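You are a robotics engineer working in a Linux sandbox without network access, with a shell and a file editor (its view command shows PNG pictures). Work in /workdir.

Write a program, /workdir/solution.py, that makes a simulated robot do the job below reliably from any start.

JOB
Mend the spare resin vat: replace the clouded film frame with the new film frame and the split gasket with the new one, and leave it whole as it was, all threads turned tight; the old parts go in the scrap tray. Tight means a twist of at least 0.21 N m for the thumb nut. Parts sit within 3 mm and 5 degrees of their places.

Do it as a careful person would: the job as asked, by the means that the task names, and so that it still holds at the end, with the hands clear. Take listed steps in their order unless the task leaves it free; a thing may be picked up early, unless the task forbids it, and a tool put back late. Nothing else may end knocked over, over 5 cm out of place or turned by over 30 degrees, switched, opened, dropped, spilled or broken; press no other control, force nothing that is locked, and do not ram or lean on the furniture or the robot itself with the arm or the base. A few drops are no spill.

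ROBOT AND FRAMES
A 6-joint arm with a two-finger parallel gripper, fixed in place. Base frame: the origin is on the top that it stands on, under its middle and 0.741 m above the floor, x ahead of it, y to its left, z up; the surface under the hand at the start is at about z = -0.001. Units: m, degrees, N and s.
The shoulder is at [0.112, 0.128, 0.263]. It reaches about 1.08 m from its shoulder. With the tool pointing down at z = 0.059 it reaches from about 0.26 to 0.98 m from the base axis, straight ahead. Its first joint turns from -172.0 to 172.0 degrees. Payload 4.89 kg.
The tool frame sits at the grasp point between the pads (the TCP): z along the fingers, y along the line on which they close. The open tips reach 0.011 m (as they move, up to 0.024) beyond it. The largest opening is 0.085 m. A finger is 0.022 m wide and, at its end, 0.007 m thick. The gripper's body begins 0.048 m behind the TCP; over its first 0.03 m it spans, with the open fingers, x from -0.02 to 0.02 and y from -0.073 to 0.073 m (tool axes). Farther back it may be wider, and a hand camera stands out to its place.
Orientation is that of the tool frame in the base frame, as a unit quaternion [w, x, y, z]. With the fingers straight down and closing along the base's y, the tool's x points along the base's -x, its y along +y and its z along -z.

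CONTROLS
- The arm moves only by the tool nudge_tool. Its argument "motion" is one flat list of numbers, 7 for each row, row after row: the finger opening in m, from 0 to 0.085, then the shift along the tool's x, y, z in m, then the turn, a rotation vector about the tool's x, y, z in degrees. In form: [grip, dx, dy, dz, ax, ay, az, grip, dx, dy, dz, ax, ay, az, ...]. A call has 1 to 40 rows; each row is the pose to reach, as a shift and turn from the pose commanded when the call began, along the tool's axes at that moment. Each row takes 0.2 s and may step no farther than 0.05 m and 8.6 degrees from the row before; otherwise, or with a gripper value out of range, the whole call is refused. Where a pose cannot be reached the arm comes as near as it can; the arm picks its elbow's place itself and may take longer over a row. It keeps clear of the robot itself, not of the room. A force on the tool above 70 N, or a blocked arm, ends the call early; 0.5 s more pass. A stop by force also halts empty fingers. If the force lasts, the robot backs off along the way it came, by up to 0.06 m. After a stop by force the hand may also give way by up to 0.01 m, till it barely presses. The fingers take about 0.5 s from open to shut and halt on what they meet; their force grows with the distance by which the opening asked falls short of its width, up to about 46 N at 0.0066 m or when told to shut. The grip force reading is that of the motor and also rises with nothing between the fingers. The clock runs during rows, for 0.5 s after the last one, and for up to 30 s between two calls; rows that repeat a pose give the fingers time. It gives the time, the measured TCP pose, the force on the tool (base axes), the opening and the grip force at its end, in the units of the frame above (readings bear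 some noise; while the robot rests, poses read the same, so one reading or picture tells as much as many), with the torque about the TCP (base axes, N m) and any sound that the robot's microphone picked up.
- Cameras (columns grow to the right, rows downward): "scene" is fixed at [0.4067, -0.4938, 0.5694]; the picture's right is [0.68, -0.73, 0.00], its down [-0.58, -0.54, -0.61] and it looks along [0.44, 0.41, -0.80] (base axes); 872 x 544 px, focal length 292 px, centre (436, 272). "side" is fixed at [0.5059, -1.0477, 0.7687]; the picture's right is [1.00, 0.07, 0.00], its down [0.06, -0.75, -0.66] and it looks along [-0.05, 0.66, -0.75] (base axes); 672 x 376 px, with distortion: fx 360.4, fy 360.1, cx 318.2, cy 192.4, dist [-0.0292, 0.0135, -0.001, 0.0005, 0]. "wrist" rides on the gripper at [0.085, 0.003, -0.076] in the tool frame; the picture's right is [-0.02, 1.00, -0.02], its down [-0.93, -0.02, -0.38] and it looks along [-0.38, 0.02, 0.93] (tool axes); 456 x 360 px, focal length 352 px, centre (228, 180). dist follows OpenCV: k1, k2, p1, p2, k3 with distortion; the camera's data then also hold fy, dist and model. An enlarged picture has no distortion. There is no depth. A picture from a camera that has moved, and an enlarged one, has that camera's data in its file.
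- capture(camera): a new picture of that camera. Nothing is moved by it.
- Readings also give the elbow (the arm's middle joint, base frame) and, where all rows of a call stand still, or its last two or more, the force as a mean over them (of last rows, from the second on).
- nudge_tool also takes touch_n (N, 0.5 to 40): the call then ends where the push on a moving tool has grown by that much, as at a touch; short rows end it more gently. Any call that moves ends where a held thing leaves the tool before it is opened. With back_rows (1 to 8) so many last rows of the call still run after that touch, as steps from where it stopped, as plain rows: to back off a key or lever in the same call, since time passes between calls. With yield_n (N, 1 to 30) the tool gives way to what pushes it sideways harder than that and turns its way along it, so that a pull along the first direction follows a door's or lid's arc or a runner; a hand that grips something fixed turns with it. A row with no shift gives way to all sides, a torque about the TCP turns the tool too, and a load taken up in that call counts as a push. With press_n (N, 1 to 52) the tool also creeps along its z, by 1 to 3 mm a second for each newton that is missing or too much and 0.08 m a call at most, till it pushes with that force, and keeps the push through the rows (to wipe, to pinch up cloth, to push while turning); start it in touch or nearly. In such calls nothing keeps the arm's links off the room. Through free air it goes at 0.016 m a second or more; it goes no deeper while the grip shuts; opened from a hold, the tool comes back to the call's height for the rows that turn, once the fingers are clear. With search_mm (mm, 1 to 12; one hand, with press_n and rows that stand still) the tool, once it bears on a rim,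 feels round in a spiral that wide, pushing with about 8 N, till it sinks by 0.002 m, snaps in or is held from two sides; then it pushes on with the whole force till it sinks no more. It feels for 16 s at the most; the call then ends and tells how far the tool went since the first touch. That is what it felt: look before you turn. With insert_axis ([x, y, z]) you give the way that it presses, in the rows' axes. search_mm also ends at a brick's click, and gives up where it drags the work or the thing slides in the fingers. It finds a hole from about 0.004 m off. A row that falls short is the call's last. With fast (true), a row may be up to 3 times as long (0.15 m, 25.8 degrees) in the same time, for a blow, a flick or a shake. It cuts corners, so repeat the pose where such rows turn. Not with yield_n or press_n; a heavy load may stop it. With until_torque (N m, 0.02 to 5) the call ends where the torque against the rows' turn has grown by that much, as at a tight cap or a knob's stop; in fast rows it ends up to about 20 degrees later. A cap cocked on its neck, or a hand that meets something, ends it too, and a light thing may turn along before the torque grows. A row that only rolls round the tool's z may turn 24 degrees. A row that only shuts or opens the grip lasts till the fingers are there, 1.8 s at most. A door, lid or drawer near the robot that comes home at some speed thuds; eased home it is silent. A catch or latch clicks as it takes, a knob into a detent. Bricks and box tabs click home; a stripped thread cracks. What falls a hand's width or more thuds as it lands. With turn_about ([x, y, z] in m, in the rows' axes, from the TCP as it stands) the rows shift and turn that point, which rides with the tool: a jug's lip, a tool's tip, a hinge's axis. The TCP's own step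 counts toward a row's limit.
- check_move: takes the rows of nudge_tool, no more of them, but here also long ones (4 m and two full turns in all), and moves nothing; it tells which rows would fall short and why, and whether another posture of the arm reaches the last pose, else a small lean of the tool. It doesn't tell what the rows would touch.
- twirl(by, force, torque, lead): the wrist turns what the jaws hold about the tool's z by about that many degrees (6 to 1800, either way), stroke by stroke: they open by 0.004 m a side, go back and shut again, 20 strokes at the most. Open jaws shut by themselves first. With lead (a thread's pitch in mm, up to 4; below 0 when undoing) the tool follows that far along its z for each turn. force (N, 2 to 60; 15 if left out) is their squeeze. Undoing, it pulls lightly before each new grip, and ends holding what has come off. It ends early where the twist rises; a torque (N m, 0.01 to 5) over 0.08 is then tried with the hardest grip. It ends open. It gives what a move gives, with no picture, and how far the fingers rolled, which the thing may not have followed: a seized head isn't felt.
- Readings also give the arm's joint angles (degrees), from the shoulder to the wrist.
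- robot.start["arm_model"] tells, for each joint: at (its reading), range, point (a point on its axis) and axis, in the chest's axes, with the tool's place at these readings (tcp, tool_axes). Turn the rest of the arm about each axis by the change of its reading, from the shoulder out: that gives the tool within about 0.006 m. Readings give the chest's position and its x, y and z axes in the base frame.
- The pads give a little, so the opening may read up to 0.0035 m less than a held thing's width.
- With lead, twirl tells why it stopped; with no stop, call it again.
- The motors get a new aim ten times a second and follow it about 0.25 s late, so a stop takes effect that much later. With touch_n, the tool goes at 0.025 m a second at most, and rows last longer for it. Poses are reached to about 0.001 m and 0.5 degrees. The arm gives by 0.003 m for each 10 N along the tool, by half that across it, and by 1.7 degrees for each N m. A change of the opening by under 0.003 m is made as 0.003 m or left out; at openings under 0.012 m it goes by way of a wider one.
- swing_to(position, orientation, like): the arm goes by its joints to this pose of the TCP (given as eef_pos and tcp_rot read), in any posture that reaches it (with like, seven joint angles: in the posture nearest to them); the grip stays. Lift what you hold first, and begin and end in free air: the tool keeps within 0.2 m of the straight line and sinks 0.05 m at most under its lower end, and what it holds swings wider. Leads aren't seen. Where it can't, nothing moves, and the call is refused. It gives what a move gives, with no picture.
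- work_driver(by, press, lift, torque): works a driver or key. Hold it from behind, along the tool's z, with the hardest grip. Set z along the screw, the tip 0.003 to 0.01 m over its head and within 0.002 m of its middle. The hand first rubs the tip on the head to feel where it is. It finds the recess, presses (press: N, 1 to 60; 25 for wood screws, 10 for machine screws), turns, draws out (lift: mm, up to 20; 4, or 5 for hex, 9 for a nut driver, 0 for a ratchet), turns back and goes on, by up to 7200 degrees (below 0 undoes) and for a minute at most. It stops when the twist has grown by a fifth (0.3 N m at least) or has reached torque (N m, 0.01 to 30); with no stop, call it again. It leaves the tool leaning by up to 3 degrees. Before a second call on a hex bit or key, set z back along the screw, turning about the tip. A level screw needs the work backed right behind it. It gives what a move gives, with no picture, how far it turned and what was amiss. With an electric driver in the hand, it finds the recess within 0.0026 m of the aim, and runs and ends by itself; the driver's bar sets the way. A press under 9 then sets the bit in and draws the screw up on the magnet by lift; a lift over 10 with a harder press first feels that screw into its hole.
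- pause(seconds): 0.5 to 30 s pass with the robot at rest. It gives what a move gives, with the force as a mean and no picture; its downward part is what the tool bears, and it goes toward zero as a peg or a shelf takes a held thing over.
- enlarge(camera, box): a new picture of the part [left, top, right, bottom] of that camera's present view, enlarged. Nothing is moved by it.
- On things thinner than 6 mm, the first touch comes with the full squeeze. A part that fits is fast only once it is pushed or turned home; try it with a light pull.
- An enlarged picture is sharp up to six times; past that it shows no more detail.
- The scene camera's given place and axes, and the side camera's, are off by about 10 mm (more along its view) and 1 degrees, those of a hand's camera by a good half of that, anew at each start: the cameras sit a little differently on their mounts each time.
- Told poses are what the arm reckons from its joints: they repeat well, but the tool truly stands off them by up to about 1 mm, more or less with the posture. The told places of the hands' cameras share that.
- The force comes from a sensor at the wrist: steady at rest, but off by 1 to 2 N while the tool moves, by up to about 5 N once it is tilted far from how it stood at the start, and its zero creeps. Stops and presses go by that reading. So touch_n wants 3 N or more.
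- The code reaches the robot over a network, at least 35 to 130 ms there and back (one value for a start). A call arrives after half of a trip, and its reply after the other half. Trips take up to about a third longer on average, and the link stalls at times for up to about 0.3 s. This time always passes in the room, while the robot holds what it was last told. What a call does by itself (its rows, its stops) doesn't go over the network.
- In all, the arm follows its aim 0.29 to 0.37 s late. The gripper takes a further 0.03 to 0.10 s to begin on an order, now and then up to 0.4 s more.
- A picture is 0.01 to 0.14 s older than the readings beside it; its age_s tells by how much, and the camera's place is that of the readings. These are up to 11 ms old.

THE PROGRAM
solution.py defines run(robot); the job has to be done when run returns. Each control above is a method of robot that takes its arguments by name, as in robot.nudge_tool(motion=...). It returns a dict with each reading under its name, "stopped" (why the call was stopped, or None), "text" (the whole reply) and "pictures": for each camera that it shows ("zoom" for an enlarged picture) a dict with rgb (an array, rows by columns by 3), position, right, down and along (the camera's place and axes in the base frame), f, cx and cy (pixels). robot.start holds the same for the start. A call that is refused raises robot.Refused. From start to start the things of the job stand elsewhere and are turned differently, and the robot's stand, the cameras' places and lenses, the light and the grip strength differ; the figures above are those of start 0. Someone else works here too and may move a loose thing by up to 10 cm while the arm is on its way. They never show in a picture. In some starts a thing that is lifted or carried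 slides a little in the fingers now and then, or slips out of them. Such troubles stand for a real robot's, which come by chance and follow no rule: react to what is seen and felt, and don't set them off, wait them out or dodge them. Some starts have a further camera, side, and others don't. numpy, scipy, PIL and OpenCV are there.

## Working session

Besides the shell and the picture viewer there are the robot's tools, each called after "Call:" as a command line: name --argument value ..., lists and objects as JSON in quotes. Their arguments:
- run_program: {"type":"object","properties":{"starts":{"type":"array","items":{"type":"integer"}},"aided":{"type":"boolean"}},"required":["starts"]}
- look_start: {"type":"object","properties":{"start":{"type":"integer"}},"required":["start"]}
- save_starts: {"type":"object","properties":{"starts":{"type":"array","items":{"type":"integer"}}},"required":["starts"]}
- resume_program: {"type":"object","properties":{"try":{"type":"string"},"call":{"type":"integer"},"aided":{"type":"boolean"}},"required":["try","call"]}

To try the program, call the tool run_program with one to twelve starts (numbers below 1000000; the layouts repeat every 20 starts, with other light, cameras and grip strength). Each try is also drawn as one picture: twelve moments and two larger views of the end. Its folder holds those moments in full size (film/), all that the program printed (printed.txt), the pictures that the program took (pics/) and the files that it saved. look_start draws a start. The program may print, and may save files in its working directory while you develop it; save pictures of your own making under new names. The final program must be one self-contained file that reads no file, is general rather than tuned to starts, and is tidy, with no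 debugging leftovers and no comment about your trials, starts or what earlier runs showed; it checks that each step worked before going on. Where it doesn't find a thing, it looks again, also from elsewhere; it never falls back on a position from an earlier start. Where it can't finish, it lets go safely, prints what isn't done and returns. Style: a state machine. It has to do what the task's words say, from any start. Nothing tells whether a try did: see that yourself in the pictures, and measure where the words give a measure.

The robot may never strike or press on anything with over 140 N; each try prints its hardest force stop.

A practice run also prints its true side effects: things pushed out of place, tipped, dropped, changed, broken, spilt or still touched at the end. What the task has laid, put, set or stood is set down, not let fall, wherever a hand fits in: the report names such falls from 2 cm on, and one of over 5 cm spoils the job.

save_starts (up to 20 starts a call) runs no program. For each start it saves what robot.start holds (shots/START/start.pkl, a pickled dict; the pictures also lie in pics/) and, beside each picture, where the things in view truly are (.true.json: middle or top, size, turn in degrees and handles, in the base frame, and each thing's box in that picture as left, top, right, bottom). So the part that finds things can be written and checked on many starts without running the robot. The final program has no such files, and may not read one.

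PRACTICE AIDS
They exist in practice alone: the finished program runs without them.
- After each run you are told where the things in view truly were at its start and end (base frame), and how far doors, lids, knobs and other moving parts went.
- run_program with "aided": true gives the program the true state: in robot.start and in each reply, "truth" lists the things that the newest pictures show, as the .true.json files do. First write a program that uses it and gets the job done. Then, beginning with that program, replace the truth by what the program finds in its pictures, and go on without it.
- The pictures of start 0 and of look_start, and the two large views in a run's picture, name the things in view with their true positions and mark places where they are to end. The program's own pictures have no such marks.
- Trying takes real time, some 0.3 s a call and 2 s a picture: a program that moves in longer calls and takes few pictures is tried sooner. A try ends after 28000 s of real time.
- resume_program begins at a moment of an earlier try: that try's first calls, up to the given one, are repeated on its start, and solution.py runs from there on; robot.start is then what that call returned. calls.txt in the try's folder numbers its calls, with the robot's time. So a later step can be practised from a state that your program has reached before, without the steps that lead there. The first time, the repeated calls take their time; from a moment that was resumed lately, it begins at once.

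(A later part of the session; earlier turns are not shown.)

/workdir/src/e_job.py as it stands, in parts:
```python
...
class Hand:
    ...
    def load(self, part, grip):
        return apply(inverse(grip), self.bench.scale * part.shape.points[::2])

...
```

```bash
cd /workdir; n=$(grep -m1 "plan new frame" runs/048_start107/log.txt | sed 's/^\[\([0-9]*\).*/\1/'); ./lf 048_start107 $n $((n+22)) | cut -c1-130; python3 -c "
import pickle
for n in (4,24): print(pickle.load(open(f'/workdir/shots/{n}/start.pkl','rb'))['eef_pos'])"; grep "plan new" runs/048_start4/log.txt; cat tmp/x14.py | head -40; ./rel 043 | cut -c1-110
```

```text
[109 130s] plan new frame grip (0.0,54.4,29.4 y0.0 t0.0) goal (292.4,-821.5,-1.5 y89.3 t0.0) strain [0.0, 0.0]
[111 133s] . n 12 [0.238, -0.8208, 0.1055] j6 3.8 F [0.6, -0.4, 0.2] T [0.07, 0.09, 0.02] w 0.0147 
[112 134s] . n 2 [0.2378, -0.8211, 0.0581] j6 3.8 F [0.3, -0.9, 0.1] T [0.12, 0.06, 0.01] w 0.0147 
[113 136s] . p 0 {'seconds': 0.5} [0.2378, -0.8212, 0.0582] j6 3.8 F [0.55, -0.69, 0.11] T [0.09, 0.07, 0.01] w 0.0147 
[114 138s] . n 8 {'touch_n': 6} [0.2387, -0.8207, 0.0283] j6 3.9 F [0.9, -0.3, -0.2] T [0.06, 0.12, 0.01] w 0.0147 
[115 139s] . n 1 [0.2384, -0.8206, 0.0285] j6 3.9 F [0.01, -0.11, 0.79] T [0.14, 0.36, 0.02] w 0.0048 
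[117 139s] REL start [-50.0, 50.0] 46.0 4 1 ([0.1, -2.0, 0.0], 0.02)
[118 148s] . n 40 [0.2401, -0.8207, 0.0286] j6 4.0 F [-0.82, -0.11, -2.45] T [0.0, 0.3, 0.04] w 0.0048 
[119 157s] . n 40 [0.2411, -0.8203, 0.0306] j6 4.0 F [1.26, 3.6, 4.1] T [0.22, 0.17, 0.03] w 0.0048 
[120 165s] . n 40 [0.2409, -0.8205, 0.0307] j6 4.3 F [-1.55, 2.01, 3.67] T [-0.02, 0.21, -0.13] w 0.0048 
[121 174s] . n 40 [0.2417, -0.8204, 0.0319] j6 4.4 F [0.68, 2.91, 8.57] T [0.41, 0.19, -0.24] w 0.0048 
[122 183s] . n 40 [0.2426, -0.8201, 0.0313] j6 4.4 F [0.3, 3.8, 8.57] T [0.41, 0.21, -0.18] w 0.0048 
[123 192s] . n 40 [0.2428, -0.8201, 0.0313] j6 4.4 F [-0.47, 2.97, 7.01] T [0.36, 0.25, -0.14] w 0.0048 
[124 200s] . n 40 [0.2429, -0.8203, 0.0313] j6 4.3 F [-2.55, 1.55, 6.75] T [0.22, 0.22, -0.09] w 0.0048 
[125 209s] . n 40 [0.243, -0.8203, 0.0313] j6 4.4 F [-2.2, 1.02, 6.6] T [0.25, 0.21, -0.09] w 0.0048 
[126 218s] . n 40 [0.2431, -0.8203, 0.0315] j6 4.3 F [-2.45, 1.38, 6.66] T [0.38, 0.17, -0.07] w 0.0048 
[127 227s] . n 40 [0.2433, -0.8205, 0.0315] j6 4.3 F [-2.6, 1.57, 6.7] T [0.33, 0.2, -0.04] w 0.0048 
[129 227s] REL 9 [-50.0, 57.0] 33.0 4 1 ([-2.6, 2.0, 7.3], -0.04)
[130 236s] . n 40 [0.2436, -0.8205, 0.0315] j6 4.4 F [-4.09, 0.1, 6.37] T [-0.07, 0.31, -0.03] w 0.0048 
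[131 244s] . n 40 [0.2439, -0.8204, 0.0314] j6 4.4 F [-4.36, 0.23, 6.45] T [0.24, 0.25, -0.05] w 0.0048 
[0.2653, -0.482, 0.2521]
[119 116s]  plan new frame grip (0.0,-55.6,29.5 y0.0 t0.0) goal (64.3,-462.0,-10.1 y114.2 t0.0) strain [0.0, 0.0]
def EXTRA(job):
    b,arm,h=job.bench,job.arm,job.hand
    arm.reading=job.robot.pause(seconds=.5); arm.aim=arm.pose; arm.opening=WIDE_OPEN
    b.set_vat(level((.361,-.813,b.table+.007),57)); f=b.new_frame; f.place=level((.325,-.816,b.table),90); Job.work_place=lambda s:None; job.take_off(b.cover)
    def truth(tag):
        job.robot.capture(camera='scene'); job.robot.capture(camera='wrist')
        if 'side' in b.fixed_cameras:
            v=View(job.robot.capture(camera='side')['pictures']['side']); u,w=v.project(f.place[:3,3]); r=v.lens[0,0]*.17/np.linalg.norm(v.frame[:3,3]-f.place[:3,3])
            job.robot.enlarge(camera='side',box=[int(u-r),int(w-r*.7),int(u+r),int(w+r*.7)])
        c,t=_T['vat carrier'][0],_T['new film frame'][0]
        rel=apply(inverse(level(t['centre'],t['yaw']))@level(c['centre'],c['yaw']),b.scale*FEET)[:,:2]*1000/b.scale
        log('REL',tag,[r.round(0).tolist() for r in rel if abs(r[0])<115 and abs(r[1])<70],'dyaw',t['yaw']-c['yaw'],'tilts',c['tilt'],t['tilt'],t['foot_top_z'],'F',arm.reading['contact_force'],'f',t['centre'],t['yaw'])
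    truth('start')
    part=b.body
    start,seat=b.flat(b.carrier.place),pose(b.scale*np.array(part.seat))
    foot=b.scale*FEET[1]
    hold=(-0.045*np.sign(foot[0]),-part.hold[1]*np.sign(foot[1]),.008)
    axis=unit(np.cross(hold-foot,UP))
    tip=lambda t: start@pose(foot,axis*t)@pose(-foot)@seat
    g,_=h.plan(part,[(0,part.place)],[(c+arm.strain(tip(20)@g),g) for c,g in h.grips(part,[hold])])
    h.take(part,g,.007)
    for t in (8,16,24,6):
        arm.follow(line(arm.aim,tip(t)@g,.007,2)); truth(f"tip {t}")
    for tool in line(arm.aim,tip(0)@g,.004,2):
        if arm.reading['contact_force'][2]<3: arm.follow([tool])
    h.let_go(); truth('down')
runs/043_start7
 start [[110, -46], [-52, 55], [-103, -28]] dyaw 32 tilts 4 1 [-0.002, 0.02] F [-1, 0.9, -0.8] f [0.325, -0.81
 tip 8 [[110, -50], [-51, 51], [-103, -32]] dyaw 32 tilts 7 11 [-0.001, 0.043] F [-2.1, 0.3, -6.8] f [0.327, -
 tip 16 [[112, -51], [-49, 50], [-101, -33]] dyaw 32 tilts 14 19 [0.006, 0.074] F [-2.8, -1.3, -6.5] f [0.332,
 tip 24 [[112, -50], [-51, 48], [-102, -36]] dyaw 31 tilts 21 26 [0.014, 0.102] F [-1.1, 1.2, -6.2] f [0.339, 
 tip 6 [[109, -51], [-50, 53], [-103, -29]] dyaw 33 tilts 6 10 [-0.003, 0.039] F [1.8, 1.9, -10.1] f [0.327, -
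 down [[112, -46], [-49, 55], [-101, -28]] dyaw 32 tilts 4 1 [-0.002, 0.02] F [0.1, 0.3, -0.3] f [0.326, -0.81Traceback (most recent call last):
  File "<string>", line 3, in <module>
    for n in (4,24): print(pickle.load(open(f'/workdir/shots/{n}/start.pkl','rb'))['eef_pos'])
                                       ~~~~^^^^^^^^^^^^^^^^^^^^^^^^^^^^^^^^^^^^^^
FileNotFoundError: [Errno 2] No such file or directory: '/workdir/shots/24/start.pkl'
```

```bash
cd /workdir && ls && wc -l src/*
```

```text
build.py
dev.py
devsrc
ed.py
lf
lg
lib0.py
mc.py
mont.py
pics
py
rel
runs
shots
solution.py
src
src_028
src_029
src_033
src_034
src_041
src_047
start0
tmp
tq.py
   90 src/a_geometry.py
  227 src/b_arm.py
  309 src/c_vision.py
  370 src/d_bench.py
  514 src/e_job.py
 1510 total
```

```bash
cd /workdir && cat src/a_geometry.py src/b_arm.py
```

```text
"""Mend the spare resin vat: swap its film frame and gasket and close it up again.

The job is a state machine (class Job). Arm does the moving, and Bench keeps track of where the
things are. Poses are 4 x 4 matrices in the base frame; lengths are in metres, angles in degrees.
"""
import itertools
from contextlib import suppress
from dataclasses import dataclass, replace

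import cv2
import numpy as np
from scipy import ndimage
from scipy.spatial import cKDTree
from scipy.spatial.transform import Rotation

UP = np.array([0.0, 0.0, 1.0])
SIDES = np.array([(1, 0), (-1, 0), (0, 1), (0, -1)])


class Setback(Exception):
    """A step did not work, and may be tried again."""


class DeadEnd(Setback):
    """A step did not work, and trying again would not help."""


# ---------------------------------------------------------------------------- geometry

def pose(place=(0, 0, 0), turn=(0, 0, 0)):
    """The pose with this origin and this rotation vector."""
    result = np.eye(4)
    result[:3, :3] = Rotation.from_rotvec(turn, degrees=True).as_matrix()
    result[:3, 3] = place
    return result


def level(place, yaw):
    return pose(place, (0, 0, yaw))


def yawed(angle):
    return pose(turn=(0, 0, angle))


def raised(frame, height):
    return pose(UP * height) @ frame


def apply(frame, points):
    return np.asarray(points) @ frame[:3, :3].T + frame[:3, 3]


def turn_of(frame):
    return Rotation.from_matrix(frame[:3, :3]).as_rotvec(degrees=True)


def yaw_of(frame):
    return np.degrees(np.arctan2(frame[1, 0], frame[0, 0]))


def tilt_of(frame):
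    return np.degrees(np.arccos(np.clip(frame[2, 2], -1, 1)))


def wrap(angle, period=360):
    return (angle + period / 2) % period - period / 2


def unit(vector):
    return vector / np.linalg.norm(vector, axis=-1, keepdims=True)


def apart(one, other):
    """The level distance between two poses."""
    return np.linalg.norm(one[:2, 3] - other[:2, 3])


def lattice(*axes):
    """All points with these x, y and z values."""
    return np.array(list(itertools.product(*axes)), float)


def cheapest(options):
    """The options, tuples that begin with a cost, in order; the impossible ones are left out."""
    return sorted((option for option in options if np.isfinite(option[0])), key=lambda o: o[0])


inverse = np.linalg.inv
HAND_DOWN = pose(turn=(180, 0, 0))


# ---------------------------------------------------------------------------- arm

SHOULDER = np.array([0.06, 0.0, 0.263])
UPPER_ARM, FOREARM, WRIST_OFFSET, WRIST_LINK, HAND_LENGTH = 0.425, 0.392, 0.134, 0.1, 0.242
ROLL_LIMIT = 168
MAX_ROWS = 40
WIDE_OPEN = 0.085
FINGERTIP = 0.0245
HAND_BALLS = np.array([  # x, y, z in the tool frame, and radius
    (0, 0.03, -0.035, 0.022), (0, -0.03, -0.035, 0.022), (0, 0.04, -0.07, 0.03),
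    (0, -0.04, -0.07, 0.03), (0, 0, -0.11, 0.045), (0, 0, -0.17, 0.045),
    (0.095, 0, -0.095, 0.035), (-0.055, 0, -0.13, 0.03), (0, 0, 0.005, 0.012)])
STAND = cKDTree(lattice(np.linspace(-0.155, 0.155, 32), np.linspace(-0.215, 0.135, 36), np.linspace(0.06, 0.1, 5)))


class Posture:
    """How the arm stands, elbow up, when the tool is at a pose."""

    def __init__(self, tool):
        self.tool = tool
        along = tool[:3, 2]
        self.wrist = tool[:3, 3] - HAND_LENGTH * along
        x, y, _ = self.wrist - SHOULDER
        swing = np.arctan2(y, x) - np.arcsin(min(1, WRIST_OFFSET / np.hypot(x, y)))
        self.left = np.array([-np.sin(swing), np.cos(swing), 0])
        back = unit(np.cross(self.left, along))
        self.knuckle = self.wrist + WRIST_LINK * back
        self.forearm_end = self.knuckle - WRIST_OFFSET * self.left
        self.stretch = np.linalg.norm(self.forearm_end - SHOULDER)
        self.ahead = np.cross(self.left, UP) @ (self.forearm_end - SHOULDER)
        self.swing = np.degrees(swing)
        self.roll = np.degrees(np.arctan2(np.cross(back, tool[:3, 0]) @ along, back @ tool[:3, 0]))

    @property
    def possible(self):
        return 0.125 < self.stretch < 0.808 and self.ahead > 0.09 and abs(self.roll) < ROLL_LIMIT + 3

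    def clearance(self, obstacles):
        """The least gap between hand, wrist or forearm and a tree of obstacle points."""
        line = unit(self.forearm_end - SHOULDER)
        out = (UPPER_ARM ** 2 - FOREARM ** 2 + self.stretch ** 2) / (2 * self.stretch)
        rise = np.sqrt(max(0, UPPER_ARM ** 2 - out ** 2))
        elbow = SHOULDER + out * line + rise * np.cross(line, self.left)
        links = np.vstack([np.linspace(elbow, self.forearm_end, 9),
                           np.linspace(self.forearm_end, self.knuckle, 4), self.wrist])
        centres = np.vstack([apply(self.tool, HAND_BALLS[:, :3]), links])
        radii = np.append(HAND_BALLS[:, 3], np.full(len(links), 0.06))
        return np.min(obstacles.query(centres)[0] - radii)


def hanging(place, roll):
    """The tool pointing down at a place, with the wrist at this roll."""
    tool = pose(place) @ HAND_DOWN
    return tool @ yawed(roll - Posture(tool).roll)


def outward(frame):
    """The level direction from the robot's axis to a pose."""
    return unit((frame[:3, 3] - SHOULDER) * (1, 1, 0))


def within_reach(tool):
    """The pose, shifted towards or away from the robot's axis till the arm gets there."""
    for _ in range(30):
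        posture = Posture(tool)
        if posture.stretch < 0.8 and posture.ahead > 0.13:
            break
        tool = pose(outward(tool) * (-0.01 if posture.stretch > 0.5 else 0.01)) @ tool
    return tool


def line(start, goal, step=0.04, turn_step=8):
    """Poses on the straight way from start to goal."""
    shift, turn = goal[:3, 3] - start[:3, 3], turn_of(inverse(start) @ goal)
    count = int(max(np.linalg.norm(shift) / step, np.linalg.norm(turn) / turn_step)) + 1
    return [pose(shift * t) @ start @ pose(turn=turn * t) for t in np.arange(1, count + 1) / count]


def arc(start, goal, step=0.04, turn_step=7.5):
    """Poses on a way round the robot's axis on which the wrist's roll stays in its range."""
    first, last = Posture(start), Posture(goal)
    change = goal @ inverse(start)
    rough = (last.swing - last.roll) - (first.swing - first.roll)
    twist = np.degrees(np.arctan2(change[1, 0] - change[0, 1], change[0, 0] + change[1, 1]))
    twist = rough + wrap(twist - rough)
    lean = turn_of(yawed(-twist) @ change)
    ends = [frame[:3, 3] - SHOULDER for frame in (start, goal)]
    a, b = [np.array([np.hypot(x, y), np.arctan2(y, x), z]) for x, y, z in ends]
    length = np.linalg.norm((b - a) * (1, max(a[0], b[0]), 1))
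    count = int(max(length / step, np.hypot(twist, np.linalg.norm(lean)) / turn_step)) + 1
    way = []
    for t in np.arange(1, count + 1) / count:
        radius, bearing, z = a + t * (b - a)
        frame = yawed(t * twist) @ pose(turn=t * lean) @ start
        frame[:3, 3] = SHOULDER + (radius * np.cos(bearing), radius * np.sin(bearing), z)
        way.append(frame)
    return way


class Arm:
    """Moves the tool through poses of the base frame and keeps the latest reading."""

    def __init__(self, robot):
        self.robot = robot
        self.reading = robot.start
        self.aim = self.pose
        self.opening = min(WIDE_OPEN, robot.start["width"])
        self.obstacles = STAND

    @property
    def pose(self):
        w, x, y, z = self.reading["tcp_rot"]
        return pose(self.reading["eef_pos"], Rotation.from_quat([x, y, z, w]).as_rotvec(degrees=True))

    @property
    def width(self):
        return self.reading["width"]

    @property
    def roll(self):
        return self.reading["joint angles"][-1]

    @property
    def twist(self):
        """The torque against a clockwise turn of the tool."""
        return -self.pose[:3, 2] @ self.reading["wrist_torque"]

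    def gap(self, tool, load=None, obstacles=None):
        """The least gap between the obstacles and the arm or a load, given as points of the tool."""
        obstacles = obstacles or self.obstacles
        gap = Posture(tool).clearance(obstacles)
        return gap if load is None else min(gap, obstacles.query(apply(tool, load))[0].min())

    def strain(self, tool, load=None):
        """How unwelcome a pose is: zero when at ease, infinite when impossible."""
        posture = Posture(tool)
        if not posture.possible or self.gap(tool, load, STAND) < 0.007:
            return np.inf
        return (100 * max(0, 0.035 - self.gap(tool, load)) + max(0, abs(posture.roll) - 150) / 20
                + 60 * max(0, posture.stretch - 0.785, 0.15 - posture.ahead))

    def rows(self, poses):
        rows, before = [], np.zeros(3)
        for frame in poses:
            step = inverse(self.aim) @ frame
            turn = turn_of(step)
            if np.linalg.norm(turn - before) > 180:
                turn += 360 * unit(-turn if np.linalg.norm(turn) > 60 else before)
            rows += [self.opening, *step[:3, 3], *turn]
            before = turn
        return [float(value) for value in rows]

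    def route(self, goal, load=None, further=()):
        """The lowest way to a goal that is clear and within reach, as are any further poses; or None."""
        wanted = min(0.03, self.gap(self.aim, load), self.gap(goal, load)) - 0.005
        options = []
        for height in (0, 0.2, 0.3, 0.4):
            first, last = [within_reach(raised(end, height - end[2, 3])) if end[2, 3] < height else end
                           for end in (self.aim, goal)]
            corners = [self.aim, first, *map(within_reach, arc(first, last)[:-1]), last, goal]
            way = [tool for a, b in zip(corners, corners[1:]) if a is not b for tool in line(a, b, 0.046)]
            if min(self.gap(tool, load, STAND) for tool in way) > min(0.007, wanted):
                options.append((max(0, wanted - min(self.gap(tool, load) for tool in way)), way))
        for _, way in cheapest(options):
            stride = 1 + len(way) // (MAX_ROWS - len(further))
            reply = self.robot.check_move(motion=self.rows(way[::-stride][::-1] + list(further)))
            if not reply.get("would fall short"):
                return way
        return None

    def follow(self, poses, **options):
        """Go through the poses. Returns whether a touch or twist that was asked for came first."""
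        for first in range(0, len(poses), 22):
            part = poses[first:first + 22]
            self.reading = self.robot.nudge_tool(motion=self.rows(part), **options)
            stopped = self.reading["stopped"]
            if "out of reach" in self.reading["text"]:
                self.aim = self.pose
                raise Setback("the arm fell short")
            if stopped or "press_n" in options:
                self.aim = self.pose
                if stopped and (not options or "left the tool" in stopped):
                    raise Setback(stopped)
                return True
            miss = inverse(part[-1]) @ self.pose
            trust = 0.3 if np.linalg.norm(self.reading["contact_force"]) < 2 else 0
            self.aim = part[-1] @ pose(trust * miss[:3, 3], trust * turn_of(miss))
        return False

    def go(self, goal, step=0.04, **options):
        return self.follow(line(self.aim, goal, step), **options)

    def feel(self, goal, force, near=0.0):
        """Go gently towards a goal till the way is barred. Returns whether it was.

        A touch farther than near from the goal counts only if the tool then gets no further.
        """
        stops = []
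        while self.go(goal, 0.004, touch_n=force):
            stops.append(np.linalg.norm((goal - self.pose)[:3, 3]))
            if stops[-1] < near or len(stops) > 1 and stops[-1] > stops[-2] - 0.001:
                return True
        return False

    def travel(self, goal, load=None):
        way = self.route(goal, load)
        if not way:
            raise Setback("the arm cannot get there")
        self.follow(way)

    def roll_to(self, roll, lead=0.0, step=23.5, **options):
        """Roll the wrist, advancing by the lead with each full turn."""
        turn = roll - self.roll
        turns = np.linspace(0, turn, int(abs(turn) / step) + 2)[1:]
        return self.follow([self.aim @ level(UP * lead * t / 360, t) for t in turns], **options)

    def grip(self, opening):
        self.opening = opening
        self.follow([self.aim])
        return self.width

    def force(self):
        """The mean force on the tool at rest."""
        self.reading = self.robot.pause(seconds=0.5)
        return np.array(self.reading.get("mean force", self.reading["contact_force"]))
```

```bash
cd /workdir && cat src/e_job.py
```

```text
# ---------------------------------------------------------------------------- hand

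THREAD_PITCH = 0.001
TIGHT = 0.35
OVERSHOOT = 0.012


class Hand:
    """Takes, carries, sets down and turns the parts."""

    def __init__(self, arm, bench):
        self.arm, self.bench = arm, bench
        self.held = self.grip = None
        self.tare = 0.0

    def grips(self, part, holds=None):
        """The ways to hold a part, as (cost, pose of the tool in the part's frame)."""
        x, y, z = part.hold
        yaws, leans = ((0, 90, 180, 270), [0]) if part.shape.round else ((0, 180), (0, 12, -12, 24, 32))
        options = []
        for hold, yaw, lean in itertools.product(holds or {(x, y, z), (-x, -y, z)}, yaws, leans):
            tip = self.bench.scale * np.array(hold) + UP * 0.011 * np.sin(np.radians(abs(lean)))
            options.append((abs(lean) / 10, level(tip, yaw) @ HAND_DOWN @ pose(turn=(0, lean, 0)) @ pose(-UP * FINGERTIP)))
        return options

    def load(self, part, grip):
        return apply(inverse(grip), self.bench.scale * part.shape.points[::2])

    def aloft(self, place):
        """A part's pose, raised till it passes over the vat."""
        return raised(place, max(0.01, self.bench.table + 0.08 * self.bench.scale - place[2, 3]))

    def way_down(self, part, goal):
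        """The poses by which a part nears a place: from above, or sideways under the robot's stand."""
        hover, outline = self.aloft(goal), self.bench.scale * part.shape.points
        asides = (pose(0.01 * step * outward(goal)) for step in itertools.count())
        aside = next(shift for shift in asides if STAND.query(apply(shift @ hover, outline))[0].min() > 0.022)
        if not aside[:3, 3].any():
            return [hover]
        over_rim = (STAND.mins[2] + self.bench.table + TRAY.height) / 2
        under_stand = STAND.mins[2] - 0.01 - self.bench.scale * part.shape.height
        low = raised(goal, (over_rim if part in self.bench.worn else under_stand) - goal[2, 3])
        return [aside @ hover, aside @ low, low]

    def plan(self, part, goals, grips=None, near=None):
        """The grip and the goal, out of (cost, pose) options, that suit the arm best.

        With near, the fingers should end close to that place.
        """
        def strain(way, grip):
            rooms = [bench.room([other], apply(way[-1] @ grip, [fingers])).min() for other in others]
            crowding = sum(set(np.clip(0.025 - np.array(rooms), 0, 0.025)))
            return 200 * crowding + max(arm.strain(place @ grip, self.load(part, grip)) for place in way)

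        def feasible(way, grip):
            return arm.route(way[0] @ grip, further=[place @ grip for place in (*way[1:], raised(way[-1], -OVERSHOOT))])
        arm, bench = self.arm, self.bench
        others = [other for other in bench.parts if other is not part]
        fingers = lattice([0], np.array([1, -1]) * (part.thickness / 2 + 0.008), [FINGERTIP])
        above, way_up = self.aloft(part.place), self.way_down(part, part.place) + [part.place]
        grips = [(0, self.grip)] if self.held else cheapest(
            (cost + max(strain(way_up, grip), arm.strain(above @ grip)), grip) for cost, grip in grips or self.grips(part))
        ways = [(cost, self.way_down(part, goal) + [goal]) for cost, goal in goals]
        options = [(cost + extra + strain(way, grip) + (0 if near is None else 40 * apart(way[-1] @ grip, near)),
                    grip, way) for cost, grip in grips for extra, way in ways]
        for _, grip, way in cheapest(options)[:30]:
            if (self.held or feasible([above] + way_up, grip)) and feasible(way, grip):
                return grip, way[-1]
        raise Setback(f"there is no way to move the {part.name}")

    def take(self, part, grip, slack=0.003):
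        """Close the fingers on a part."""
        arm, tool = self.arm, part.place @ grip
        arm.opening = self.bench.scale * part.thickness + 0.01
        arm.travel(self.aloft(part.place) @ grip)
        arm.go(part.place @ pose(UP * min(0.03, arm.aim[2, 3] - tool[2, 3])) @ grip)
        self.tare = arm.force()[2]
        if arm.feel(tool, 6) and arm.pose[2, 3] > tool[2, 3] + slack:
            raise Setback(f"the fingers met something on their way to the {part.name}")
        if abs(arm.grip(0) - self.bench.scale * part.thickness) > 0.003:
            raise Setback(f"the fingers did not get the {part.name}")

    def lift(self, part, grip):
        """Draw a gripped part up, clear of everything; one that is cocked on the studs is set straight."""
        arm, bench = self.arm, self.bench
        place = arm.aim @ inverse(grip)
        if part in bench.stack and not part.shape.round and tilt_of(inverse(bench.carrier.place) @ place) > 3:
            place[:3, :3] = bench.same_way(bench.carrier.place, place)[:3, :3]
            arm.follow(line(arm.aim, place @ grip, turn_step=2))
        above, *way_out = self.way_down(part, place)[::-1]
        arm.go(raised(arm.aim, 0.0015))
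        if arm.feel(place @ pose(UP * (above - place)[2, 3]) @ grip, 10 if part is bench.body else 7):
            arm.feel(place @ grip, 10)
            self.held = None
            raise Setback(f"the {part.name} is held fast")
        self.held, self.grip = part, grip
        for group in (bench.stack, bench.spares):
            if part in group:
                group.remove(part)
        self.slide(way_out)

    def slide(self, way):
        for place in way:
            if self.arm.feel(place @ self.grip, 5):
                raise Setback(f"something is in the way of the {self.held.name}")

    def carry(self, goal):
        hover, *way = self.way_down(self.held, goal)
        self.arm.travel(hover @ self.grip, self.load(self.held, self.grip))
        self.slide(way)
        if not self.holding():
            raise Setback(f"the {self.held.name} slipped out")

    def holding(self):
        return self.held is not None and self.arm.width > 0.5 * self.held.thickness

    def lower(self, goal):
        """Lower the held part till it bears on something. Returns how far above the goal that is."""
        tool = goal @ self.grip
        if not self.arm.feel(raised(tool, -OVERSHOOT), 7 if self.held is self.bench.body else 4, OVERSHOOT + 0.0015):
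            raise Setback(f"there is nothing under the {self.held.name}")
        return self.arm.pose[2, 3] - tool[2, 3]

    def set_down(self, goal):
        self.carry(goal)
        if self.lower(goal) > (0.024 if self.held in self.bench.worn else 0.014):
            raise Setback(f"something is in the way of the {self.held.name}")
        self.held.place = goal
        self.let_go()

    def feel_round(self):
        """Let the held part, which bears on a rim, search for its way in."""
        down = [float(value) for value in -self.arm.aim[2, :3]]
        self.arm.follow([self.arm.aim] * 3, press_n=4, search_mm=5, insert_axis=down)

    def insert(self, goal, slack):
        """Lower the held part into its seat, feeling for the way in if it stops short."""
        self.carry(goal)
        for attempt in range(3):
            if attempt:
                self.feel_round()
            if self.lower(goal) < slack:
                self.held.place = goal
                return
        raise Setback(f"the {self.held.name} does not go into its seat")

    def let_go(self):
        """Open the fingers a little and draw them up."""
        arm, self.held = self.arm, None
        arm.grip(min(WIDE_OPEN, max(arm.opening, arm.width + 0.011)))
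        height = self.bench.table + 0.085 * self.bench.scale + FINGERTIP
        arm.go(raised(arm.aim, max(0, height - arm.aim[2, 3])), 0.025)

    def ease(self, part):
        """Wiggle a plate that lies under one of the vat's feet towards the foot's nearest way out."""
        bench, arm = self.bench, self.arm
        bars = part.shape.solids[0]
        feet = apply(inverse(part.place) @ bench.carrier.place, bench.scale * FEET)[:, :2] / bench.scale
        foot = max(feet, key=bars.depth)
        tabs = [(side * part.hold[0], side * TAB_Y, 0.005) for side in (1, -1)]
        tabs = [tab for tab in tabs
                if bench.room_from([bench.carrier], apply(part.place, bench.scale * np.array(tab))) > 0.01]
        if bars.depth(foot) < -0.005 or not tabs:
            return
        way_out = min(SIDES, key=lambda side: bars.depth(foot - 0.004 * side))
        grip, _ = self.plan(part, [(0, part.place)], self.grips(part, tabs))
        self.take(part, grip)
        part.place = raised(arm.aim @ inverse(grip), 0.002)
        for _ in range(10):
            part.place = part.place @ pose((*(0.002 * way_out), 0))
            arm.follow([part.place @ grip @ yawed(turn) for turn in 2 * (0, 4, 8, 4, 0, -4, -8, -4) + (0,)])

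    def drag(self, goal):
        """Tip the vat up on one foot by its body, and slide it to the goal."""
        bench, arm, part = self.bench, self.arm, self.bench.body
        start, seat = bench.flat(bench.carrier.place), pose(bench.scale * np.array(part.seat))
        feet = bench.scale * FEET
        if bench.spares:
            tracks = np.array([apply(at, feet) for at in [start] + line(start, goal, 0.01)])
            feet = feet[np.argsort(-bench.room_from(bench.spares, tracks).min(axis=0))]
        foot = feet[0]
        depth = 0.008 if foot[0] * foot[1] < 0 else part.hold[2]
        hold = (-0.045 * np.sign(foot[0]), -part.hold[1] * np.sign(foot[1]), depth)
        axis = unit(np.cross(hold - foot, UP))
        tip = pose(foot, axis * (16 if bench.trapped() else 3)) @ pose(-foot)
        grips = [(cost + max(arm.strain(at @ tip @ seat @ grip) for at in (start, goal)), grip)
                 for cost, grip in self.grips(part, [hold])]
        grip, _ = self.plan(part, [(0, goal @ seat)], grips)
        self.take(part, grip, 0.007)
        for at in (start, goal):
            arm.follow(line(arm.aim, at @ tip @ seat @ grip, 0.007, 2))
        for tool in line(arm.aim, goal @ seat @ grip, 0.004, 2):
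            if arm.reading["contact_force"][2] < 3:
                arm.follow([tool])
        bench.set_vat(goal)
        self.let_go()

    def swing(self):
        """The ends of the widest roll of the wrist that keeps the hand off the obstacles."""
        rolls = np.linspace(-ROLL_LIMIT, ROLL_LIMIT, 29)
        gaps = np.array([self.arm.gap(self.arm.aim @ yawed(roll - self.arm.roll)) for roll in rolls])
        runs, _ = ndimage.label(gaps >= min(0.012, np.median(gaps) - 0.001))
        return rolls[runs == 1 + np.argmax(np.bincount(runs)[1:])][[0, -1]]

    def regrip(self, nut, roll):
        """Open, roll the wrist and take the nut again."""
        arm, width = self.arm, self.bench.scale * nut.thickness
        arm.grip(width + 0.011)
        arm.roll_to(roll)
        arm.opening = 0
        arm.go(pose((nut.place[:3, 3] - arm.aim[:3, 3]) * (1, 1, 0)) @ arm.aim)
        if abs(arm.width - width) > 0.003:
            raise Setback("the fingers lost the thumb nut")

    def on_thread(self):
        """Tell by a light pull whether the gripped nut is on its thread; a loose one ends clear of its stud."""
        arm, start = self.arm, self.arm.aim
        for rise in (0.0025, 0.004, 0.006, 0.009):
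            arm.go(raised(start, rise))
            if self.tare - arm.force()[2] > 3:
                arm.go(start)
                return True
        return False

    def unscrew(self, nut):
        low, high = self.swing()
        for _ in range(int(12 * 360 / (high - low))):
            if not self.on_thread():
                return
            self.regrip(nut, high)
            self.arm.roll_to(low, THREAD_PITCH)
        raise Setback("the thumb nut does not come off")

    def start_thread(self, nut, goal):
        """Set the held nut on its stud and turn it under a light push till it takes the thread."""
        self.carry(goal)
        arm, (low, high) = self.arm, self.swing()
        for slack in (0.003, 0.003, 0):
            arm.roll_to(max(low, min(arm.roll, high - 120)))
            if self.lower(goal) > slack:
                self.feel_round()
            arm.roll_to(min(high, arm.roll + 120), step=12, press_n=3)
            if self.on_thread():
                nut.place, self.held = arm.pose @ inverse(self.grip), None
                self.bench.stack.append(nut)
                return
        raise Setback("the thumb nut does not take the thread")

    def screw_down(self, nut):
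        low, high = self.swing()
        for _ in range(int(12 * 360 / (high - low))):
            self.regrip(nut, low)
            if self.arm.roll_to(high, THREAD_PITCH, until_torque=0.15) and self.tighten(nut, low, high):
                return
        raise Setback("the thumb nut does not get tight")

    def tighten(self, nut, low, high):
        """Turn a seated nut in small steps. Returns whether the twist got as high as wanted."""
        self.regrip(nut, low)
        firm = 0
        for roll in np.arange(low + 8, high, 8):
            self.arm.roll_to(roll, THREAD_PITCH, 5)
            firm += self.arm.twist > TIGHT
            if firm == 3:
                return True
        return False


# ---------------------------------------------------------------------------- job

class Job:
    """The state machine. A state that meets a setback tidies up, and is entered again."""

    ATTEMPTS = 5

    def __init__(self, robot):
        self.robot = robot
        self.arm = Arm(robot)
        self.bench = bench = Bench(robot, self.arm)
        self.hand = Hand(self.arm, bench)
        self.home, self.under_vat, self.vain_drags = None, [], 0
        self.states = [
            ("look the bench over", self.survey),
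            ("take the cover off", self.take_off, bench.cover),
            ("stand the vat free", self.free_vat),
            ("take the first nut off", self.take_off, bench.nuts[0]),
            ("take the second nut off", self.take_off, bench.nuts[1]),
            ("take the body off", self.take_off, bench.body),
            ("scrap the split gasket", self.scrap, bench.old_gasket),
            ("scrap the clouded frame", self.scrap, bench.old_frame),
            ("fit the new frame", self.put_on, bench.new_frame),
            ("fit the new gasket", self.put_on, bench.new_gasket),
            ("fit the body", self.put_on, bench.body),
            ("tighten the first nut", self.screw_on, bench.nuts[0]),
            ("tighten the second nut", self.screw_on, bench.nuts[1]),
            ("put the vat back", self.return_vat),
            ("fit the cover", self.put_on, bench.cover),
            ("check the work", self.inspect)]
        self.state = self.failures = 0

    def run(self):
        while self.state < len(self.states):
            _, action, *arguments = self.states[self.state]
            try:
                if self.failures:
                    self.recover()
                action(*arguments)
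                self.state, self.failures = self.state + 1, 0
            except (Setback, self.robot.Refused) as trouble:
                self.failures += 1
                if self.failures == self.ATTEMPTS or isinstance(trouble, DeadEnd):
                    self.give_up(trouble)
                    return
        print("The vat is mended.")

    def recover(self):
        """Get the hand empty and clear; a part that is still held is laid elsewhere on the table."""
        hand, part = self.hand, self.hand.held
        if part:
            part.place = self.bench.flat(self.arm.pose @ inverse(hand.grip))
        if hand.holding():
            places = [option for option in self.parking(part) if apart(option[1], part.place) > 0.03]
            hand.lift(part, hand.grip)
            hand.set_down(hand.plan(part, places)[1])
        else:
            hand.let_go()
            if part:
                self.bench.find(part)

    def give_up(self, trouble):
        with suppress(Setback, self.robot.Refused):
            self.recover()
        with suppress(Setback, self.robot.Refused):
            if self.hand.holding():
                self.hand.lower(self.bench.flat(self.arm.aim @ inverse(self.hand.grip)))
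                self.hand.let_go()
        print(f"Stopped: {trouble}. Not done: {', '.join(s[0] for s in self.states[self.state:])}.")

    # -- where things can go

    def workable(self, carrier):
        """Whether the arm can turn both nuts of a vat that stands there."""
        return all(min(self.arm.strain(self.hand.aloft(self.bench.seat(nut, carrier)) @ grip)
                       for _, grip in self.hand.grips(nut)) < 1 for nut in self.bench.nuts)

    def work_place(self):
        """Where the vat has to go to be worked on, or None if it can stay."""
        bench = self.bench
        if not bench.trapped() and self.workable(bench.carrier.place):
            return None
        loose = [part for part in bench.parts if part not in bench.stack]
        places = bench.free_places(bench.carrier, loose, 0.018, (0, 3, 7, 15, 30, 45, 60))
        return next((place for _, place in places if self.workable(place)), None)

    def neighbours(self, part):
        """What a parked part has to keep off: the other parts, the vat's way and a place for its body."""
        bench = self.bench
        others = [other for other in bench.parts if other is not part]
        for place in (self.work_place(), self.home if part is bench.cover else None):
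            if place is not None:
                others += [replace(bench.carrier, place=at) for at in line(bench.flat(bench.carrier.place), place)]
        if part is not bench.body and bench.body in bench.stack and bench.spares:
            others += [replace(bench.body, place=place) for _, place in self.parking(bench.body)[:1]]
        return others

    def parked(self, part):
        outline = apply(part.place, self.bench.scale * part.shape.points[None])
        return self.bench.room(self.neighbours(part), outline).min() > 0.002

    def parking(self, part):
        """Where a part that comes off the vat can go, as (cost, pose)."""
        bench, others = self.bench, self.neighbours(part)
        if part in bench.worn:
            slots = [bench.tray @ yawed(side) @ level((0, 0.0615 * bench.scale, 0.003), turn)
                     for side in (0, 90, 180, 270) for turn in (0, 180)]
            return [(400 * max(0, 0.11 - min(apart(slot, other.place) for other in others))
                     + 300 * max(0, 0.02 - bench.tray_margin(part, slot))
                     + 200 * max(0, 0.1 - STAND.query(opposite[:3, 3])[0]), slot)
                    for slot, opposite in zip(slots, slots[4:] + slots[:4])]
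        if part.shape.round:
            return [(cost, place @ yawed(turn)) for cost, place in bench.free_places(part, others, 0.03, [0])
                    for turn in range(0, 360, 45)]
        return bench.free_places(part, others, 0.032, (0, 20, 40, 65, 90))

    # -- the states

    def survey(self):
        self.arm.opening = WIDE_OPEN
        self.arm.go(within_reach(raised(self.arm.aim, max(0, 0.42 - self.arm.aim[2, 3]))))
        self.bench.survey()
        self.under_vat = self.bench.trapped()

    def take_off(self, part):
        bench, hand = self.bench, self.hand
        if self.parked(part):
            return
        for _, place in self.parking(part)[:1]:
            bench.check_room(place)
        if part in bench.stack:
            bench.find_vat()
        if part not in bench.stack or part in bench.nuts:
            bench.find(part)
        if part in bench.nuts:
            grip, _ = hand.plan(part, [(0, part.place)])
            hand.take(part, grip)
            hand.unscrew(part)
            part.place = self.arm.aim @ inverse(grip)
            hand.lift(part, grip)
            _, goal = hand.plan(part, self.parking(part))
        else:
            grip, goal = hand.plan(part, self.parking(part))
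            hand.take(part, grip)
            hand.lift(part, grip)
        hand.set_down(goal)

    def free_vat(self):
        bench, hand = self.bench, self.hand
        if not self.under_vat and self.workable(bench.carrier.place):
            return
        bench.find_vat(self.under_vat)
        if self.home is None:
            self.home = bench.flat(bench.carrier.place)
        if self.vain_drags or bench.vat_cocked():
            for part in bench.trapped():
                with suppress(Setback):
                    hand.ease(part)
                hand.let_go()
            bench.find_vat(self.under_vat)
        goal = self.work_place()
        if goal is not None:
            hand.drag(goal)
            bench.find_vat(self.under_vat)
        for part in bench.trapped():
            self.vain_drags += 1
            raise (Setback if self.vain_drags < 2 else DeadEnd)(f"the {part.name} is stuck under the vat")
        if not self.workable(bench.carrier.place):
            raise Setback("the vat is out of reach")

    def scrap(self, part):
        bench, hand = self.bench, self.hand
        if bench.in_tray(part):
            return
        if part in bench.stack:
            bench.find_vat()
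        else:
            bench.find(part)
        grip, goal = hand.plan(part, self.parking(part), near=bench.tray)
        hand.take(part, grip)
        hand.lift(part, grip)
        hand.set_down(goal)
        if not bench.in_tray(part):
            raise Setback(f"the {part.name} is not in the tray")

    def fetch(self, part):
        """Pick a loose part up. Returns the pose in which it is to go on the vat."""
        bench, hand = self.bench, self.hand
        if bench.overlaps_vat(part):
            self.take_off(part)
        bench.find_vat()
        bench.find(part)
        turns = range(0, 360, 90 if part.shape.round else 180)
        grip, goal = hand.plan(part, [(20 * (turn > 0 and part in (bench.body, bench.cover)), bench.seat(part) @ yawed(turn))
                                      for turn in turns])
        hand.take(part, grip)
        hand.lift(part, grip)
        return goal

    def put_on(self, part):
        bench = self.bench
        self.hand.insert(self.fetch(part), 0.002 if part is bench.cover else 0.012)
        self.hand.let_go()
        bench.find(part)
        if bench.off_seat(part) > (0.004 if part is bench.cover else 0.008):
            raise Setback(f"the {part.name} is not in its seat")
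        bench.stack.append(part)

    def screw_on(self, nut):
        bench, hand = self.bench, self.hand
        if nut in bench.stack:
            bench.find_vat()
            bench.find(nut)
            hand.take(nut, hand.plan(nut, [(0, nut.place)])[0])
        else:
            hand.start_thread(nut, raised(self.fetch(nut), 0.007 * bench.scale))
        hand.screw_down(nut)
        nut.place = bench.seat(nut)
        hand.let_go()

    def return_vat(self):
        bench = self.bench

        def at_home(place):
            return apart(place, self.home) < 0.035 and abs(wrap(yaw_of(place) - yaw_of(self.home))) < 20
        if self.home is not None and not at_home(bench.carrier.place):
            bench.find_vat()
            self.hand.drag(self.home)
            bench.find_vat()

    def inspect(self):
        """See that the nuts are down in their seats and the old parts still in the tray; put right what isn't."""
        bench = self.bench
        for nut in bench.nuts:
            bench.find(nut)
            if bench.off_seat(nut) > 0.006:
                bench.stack = [part for part in bench.stack if part is not nut]
                self.screw_on(nut)
        for part in bench.worn:
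            self.scrap(part)


def run(robot):
    Job(robot).run()
```

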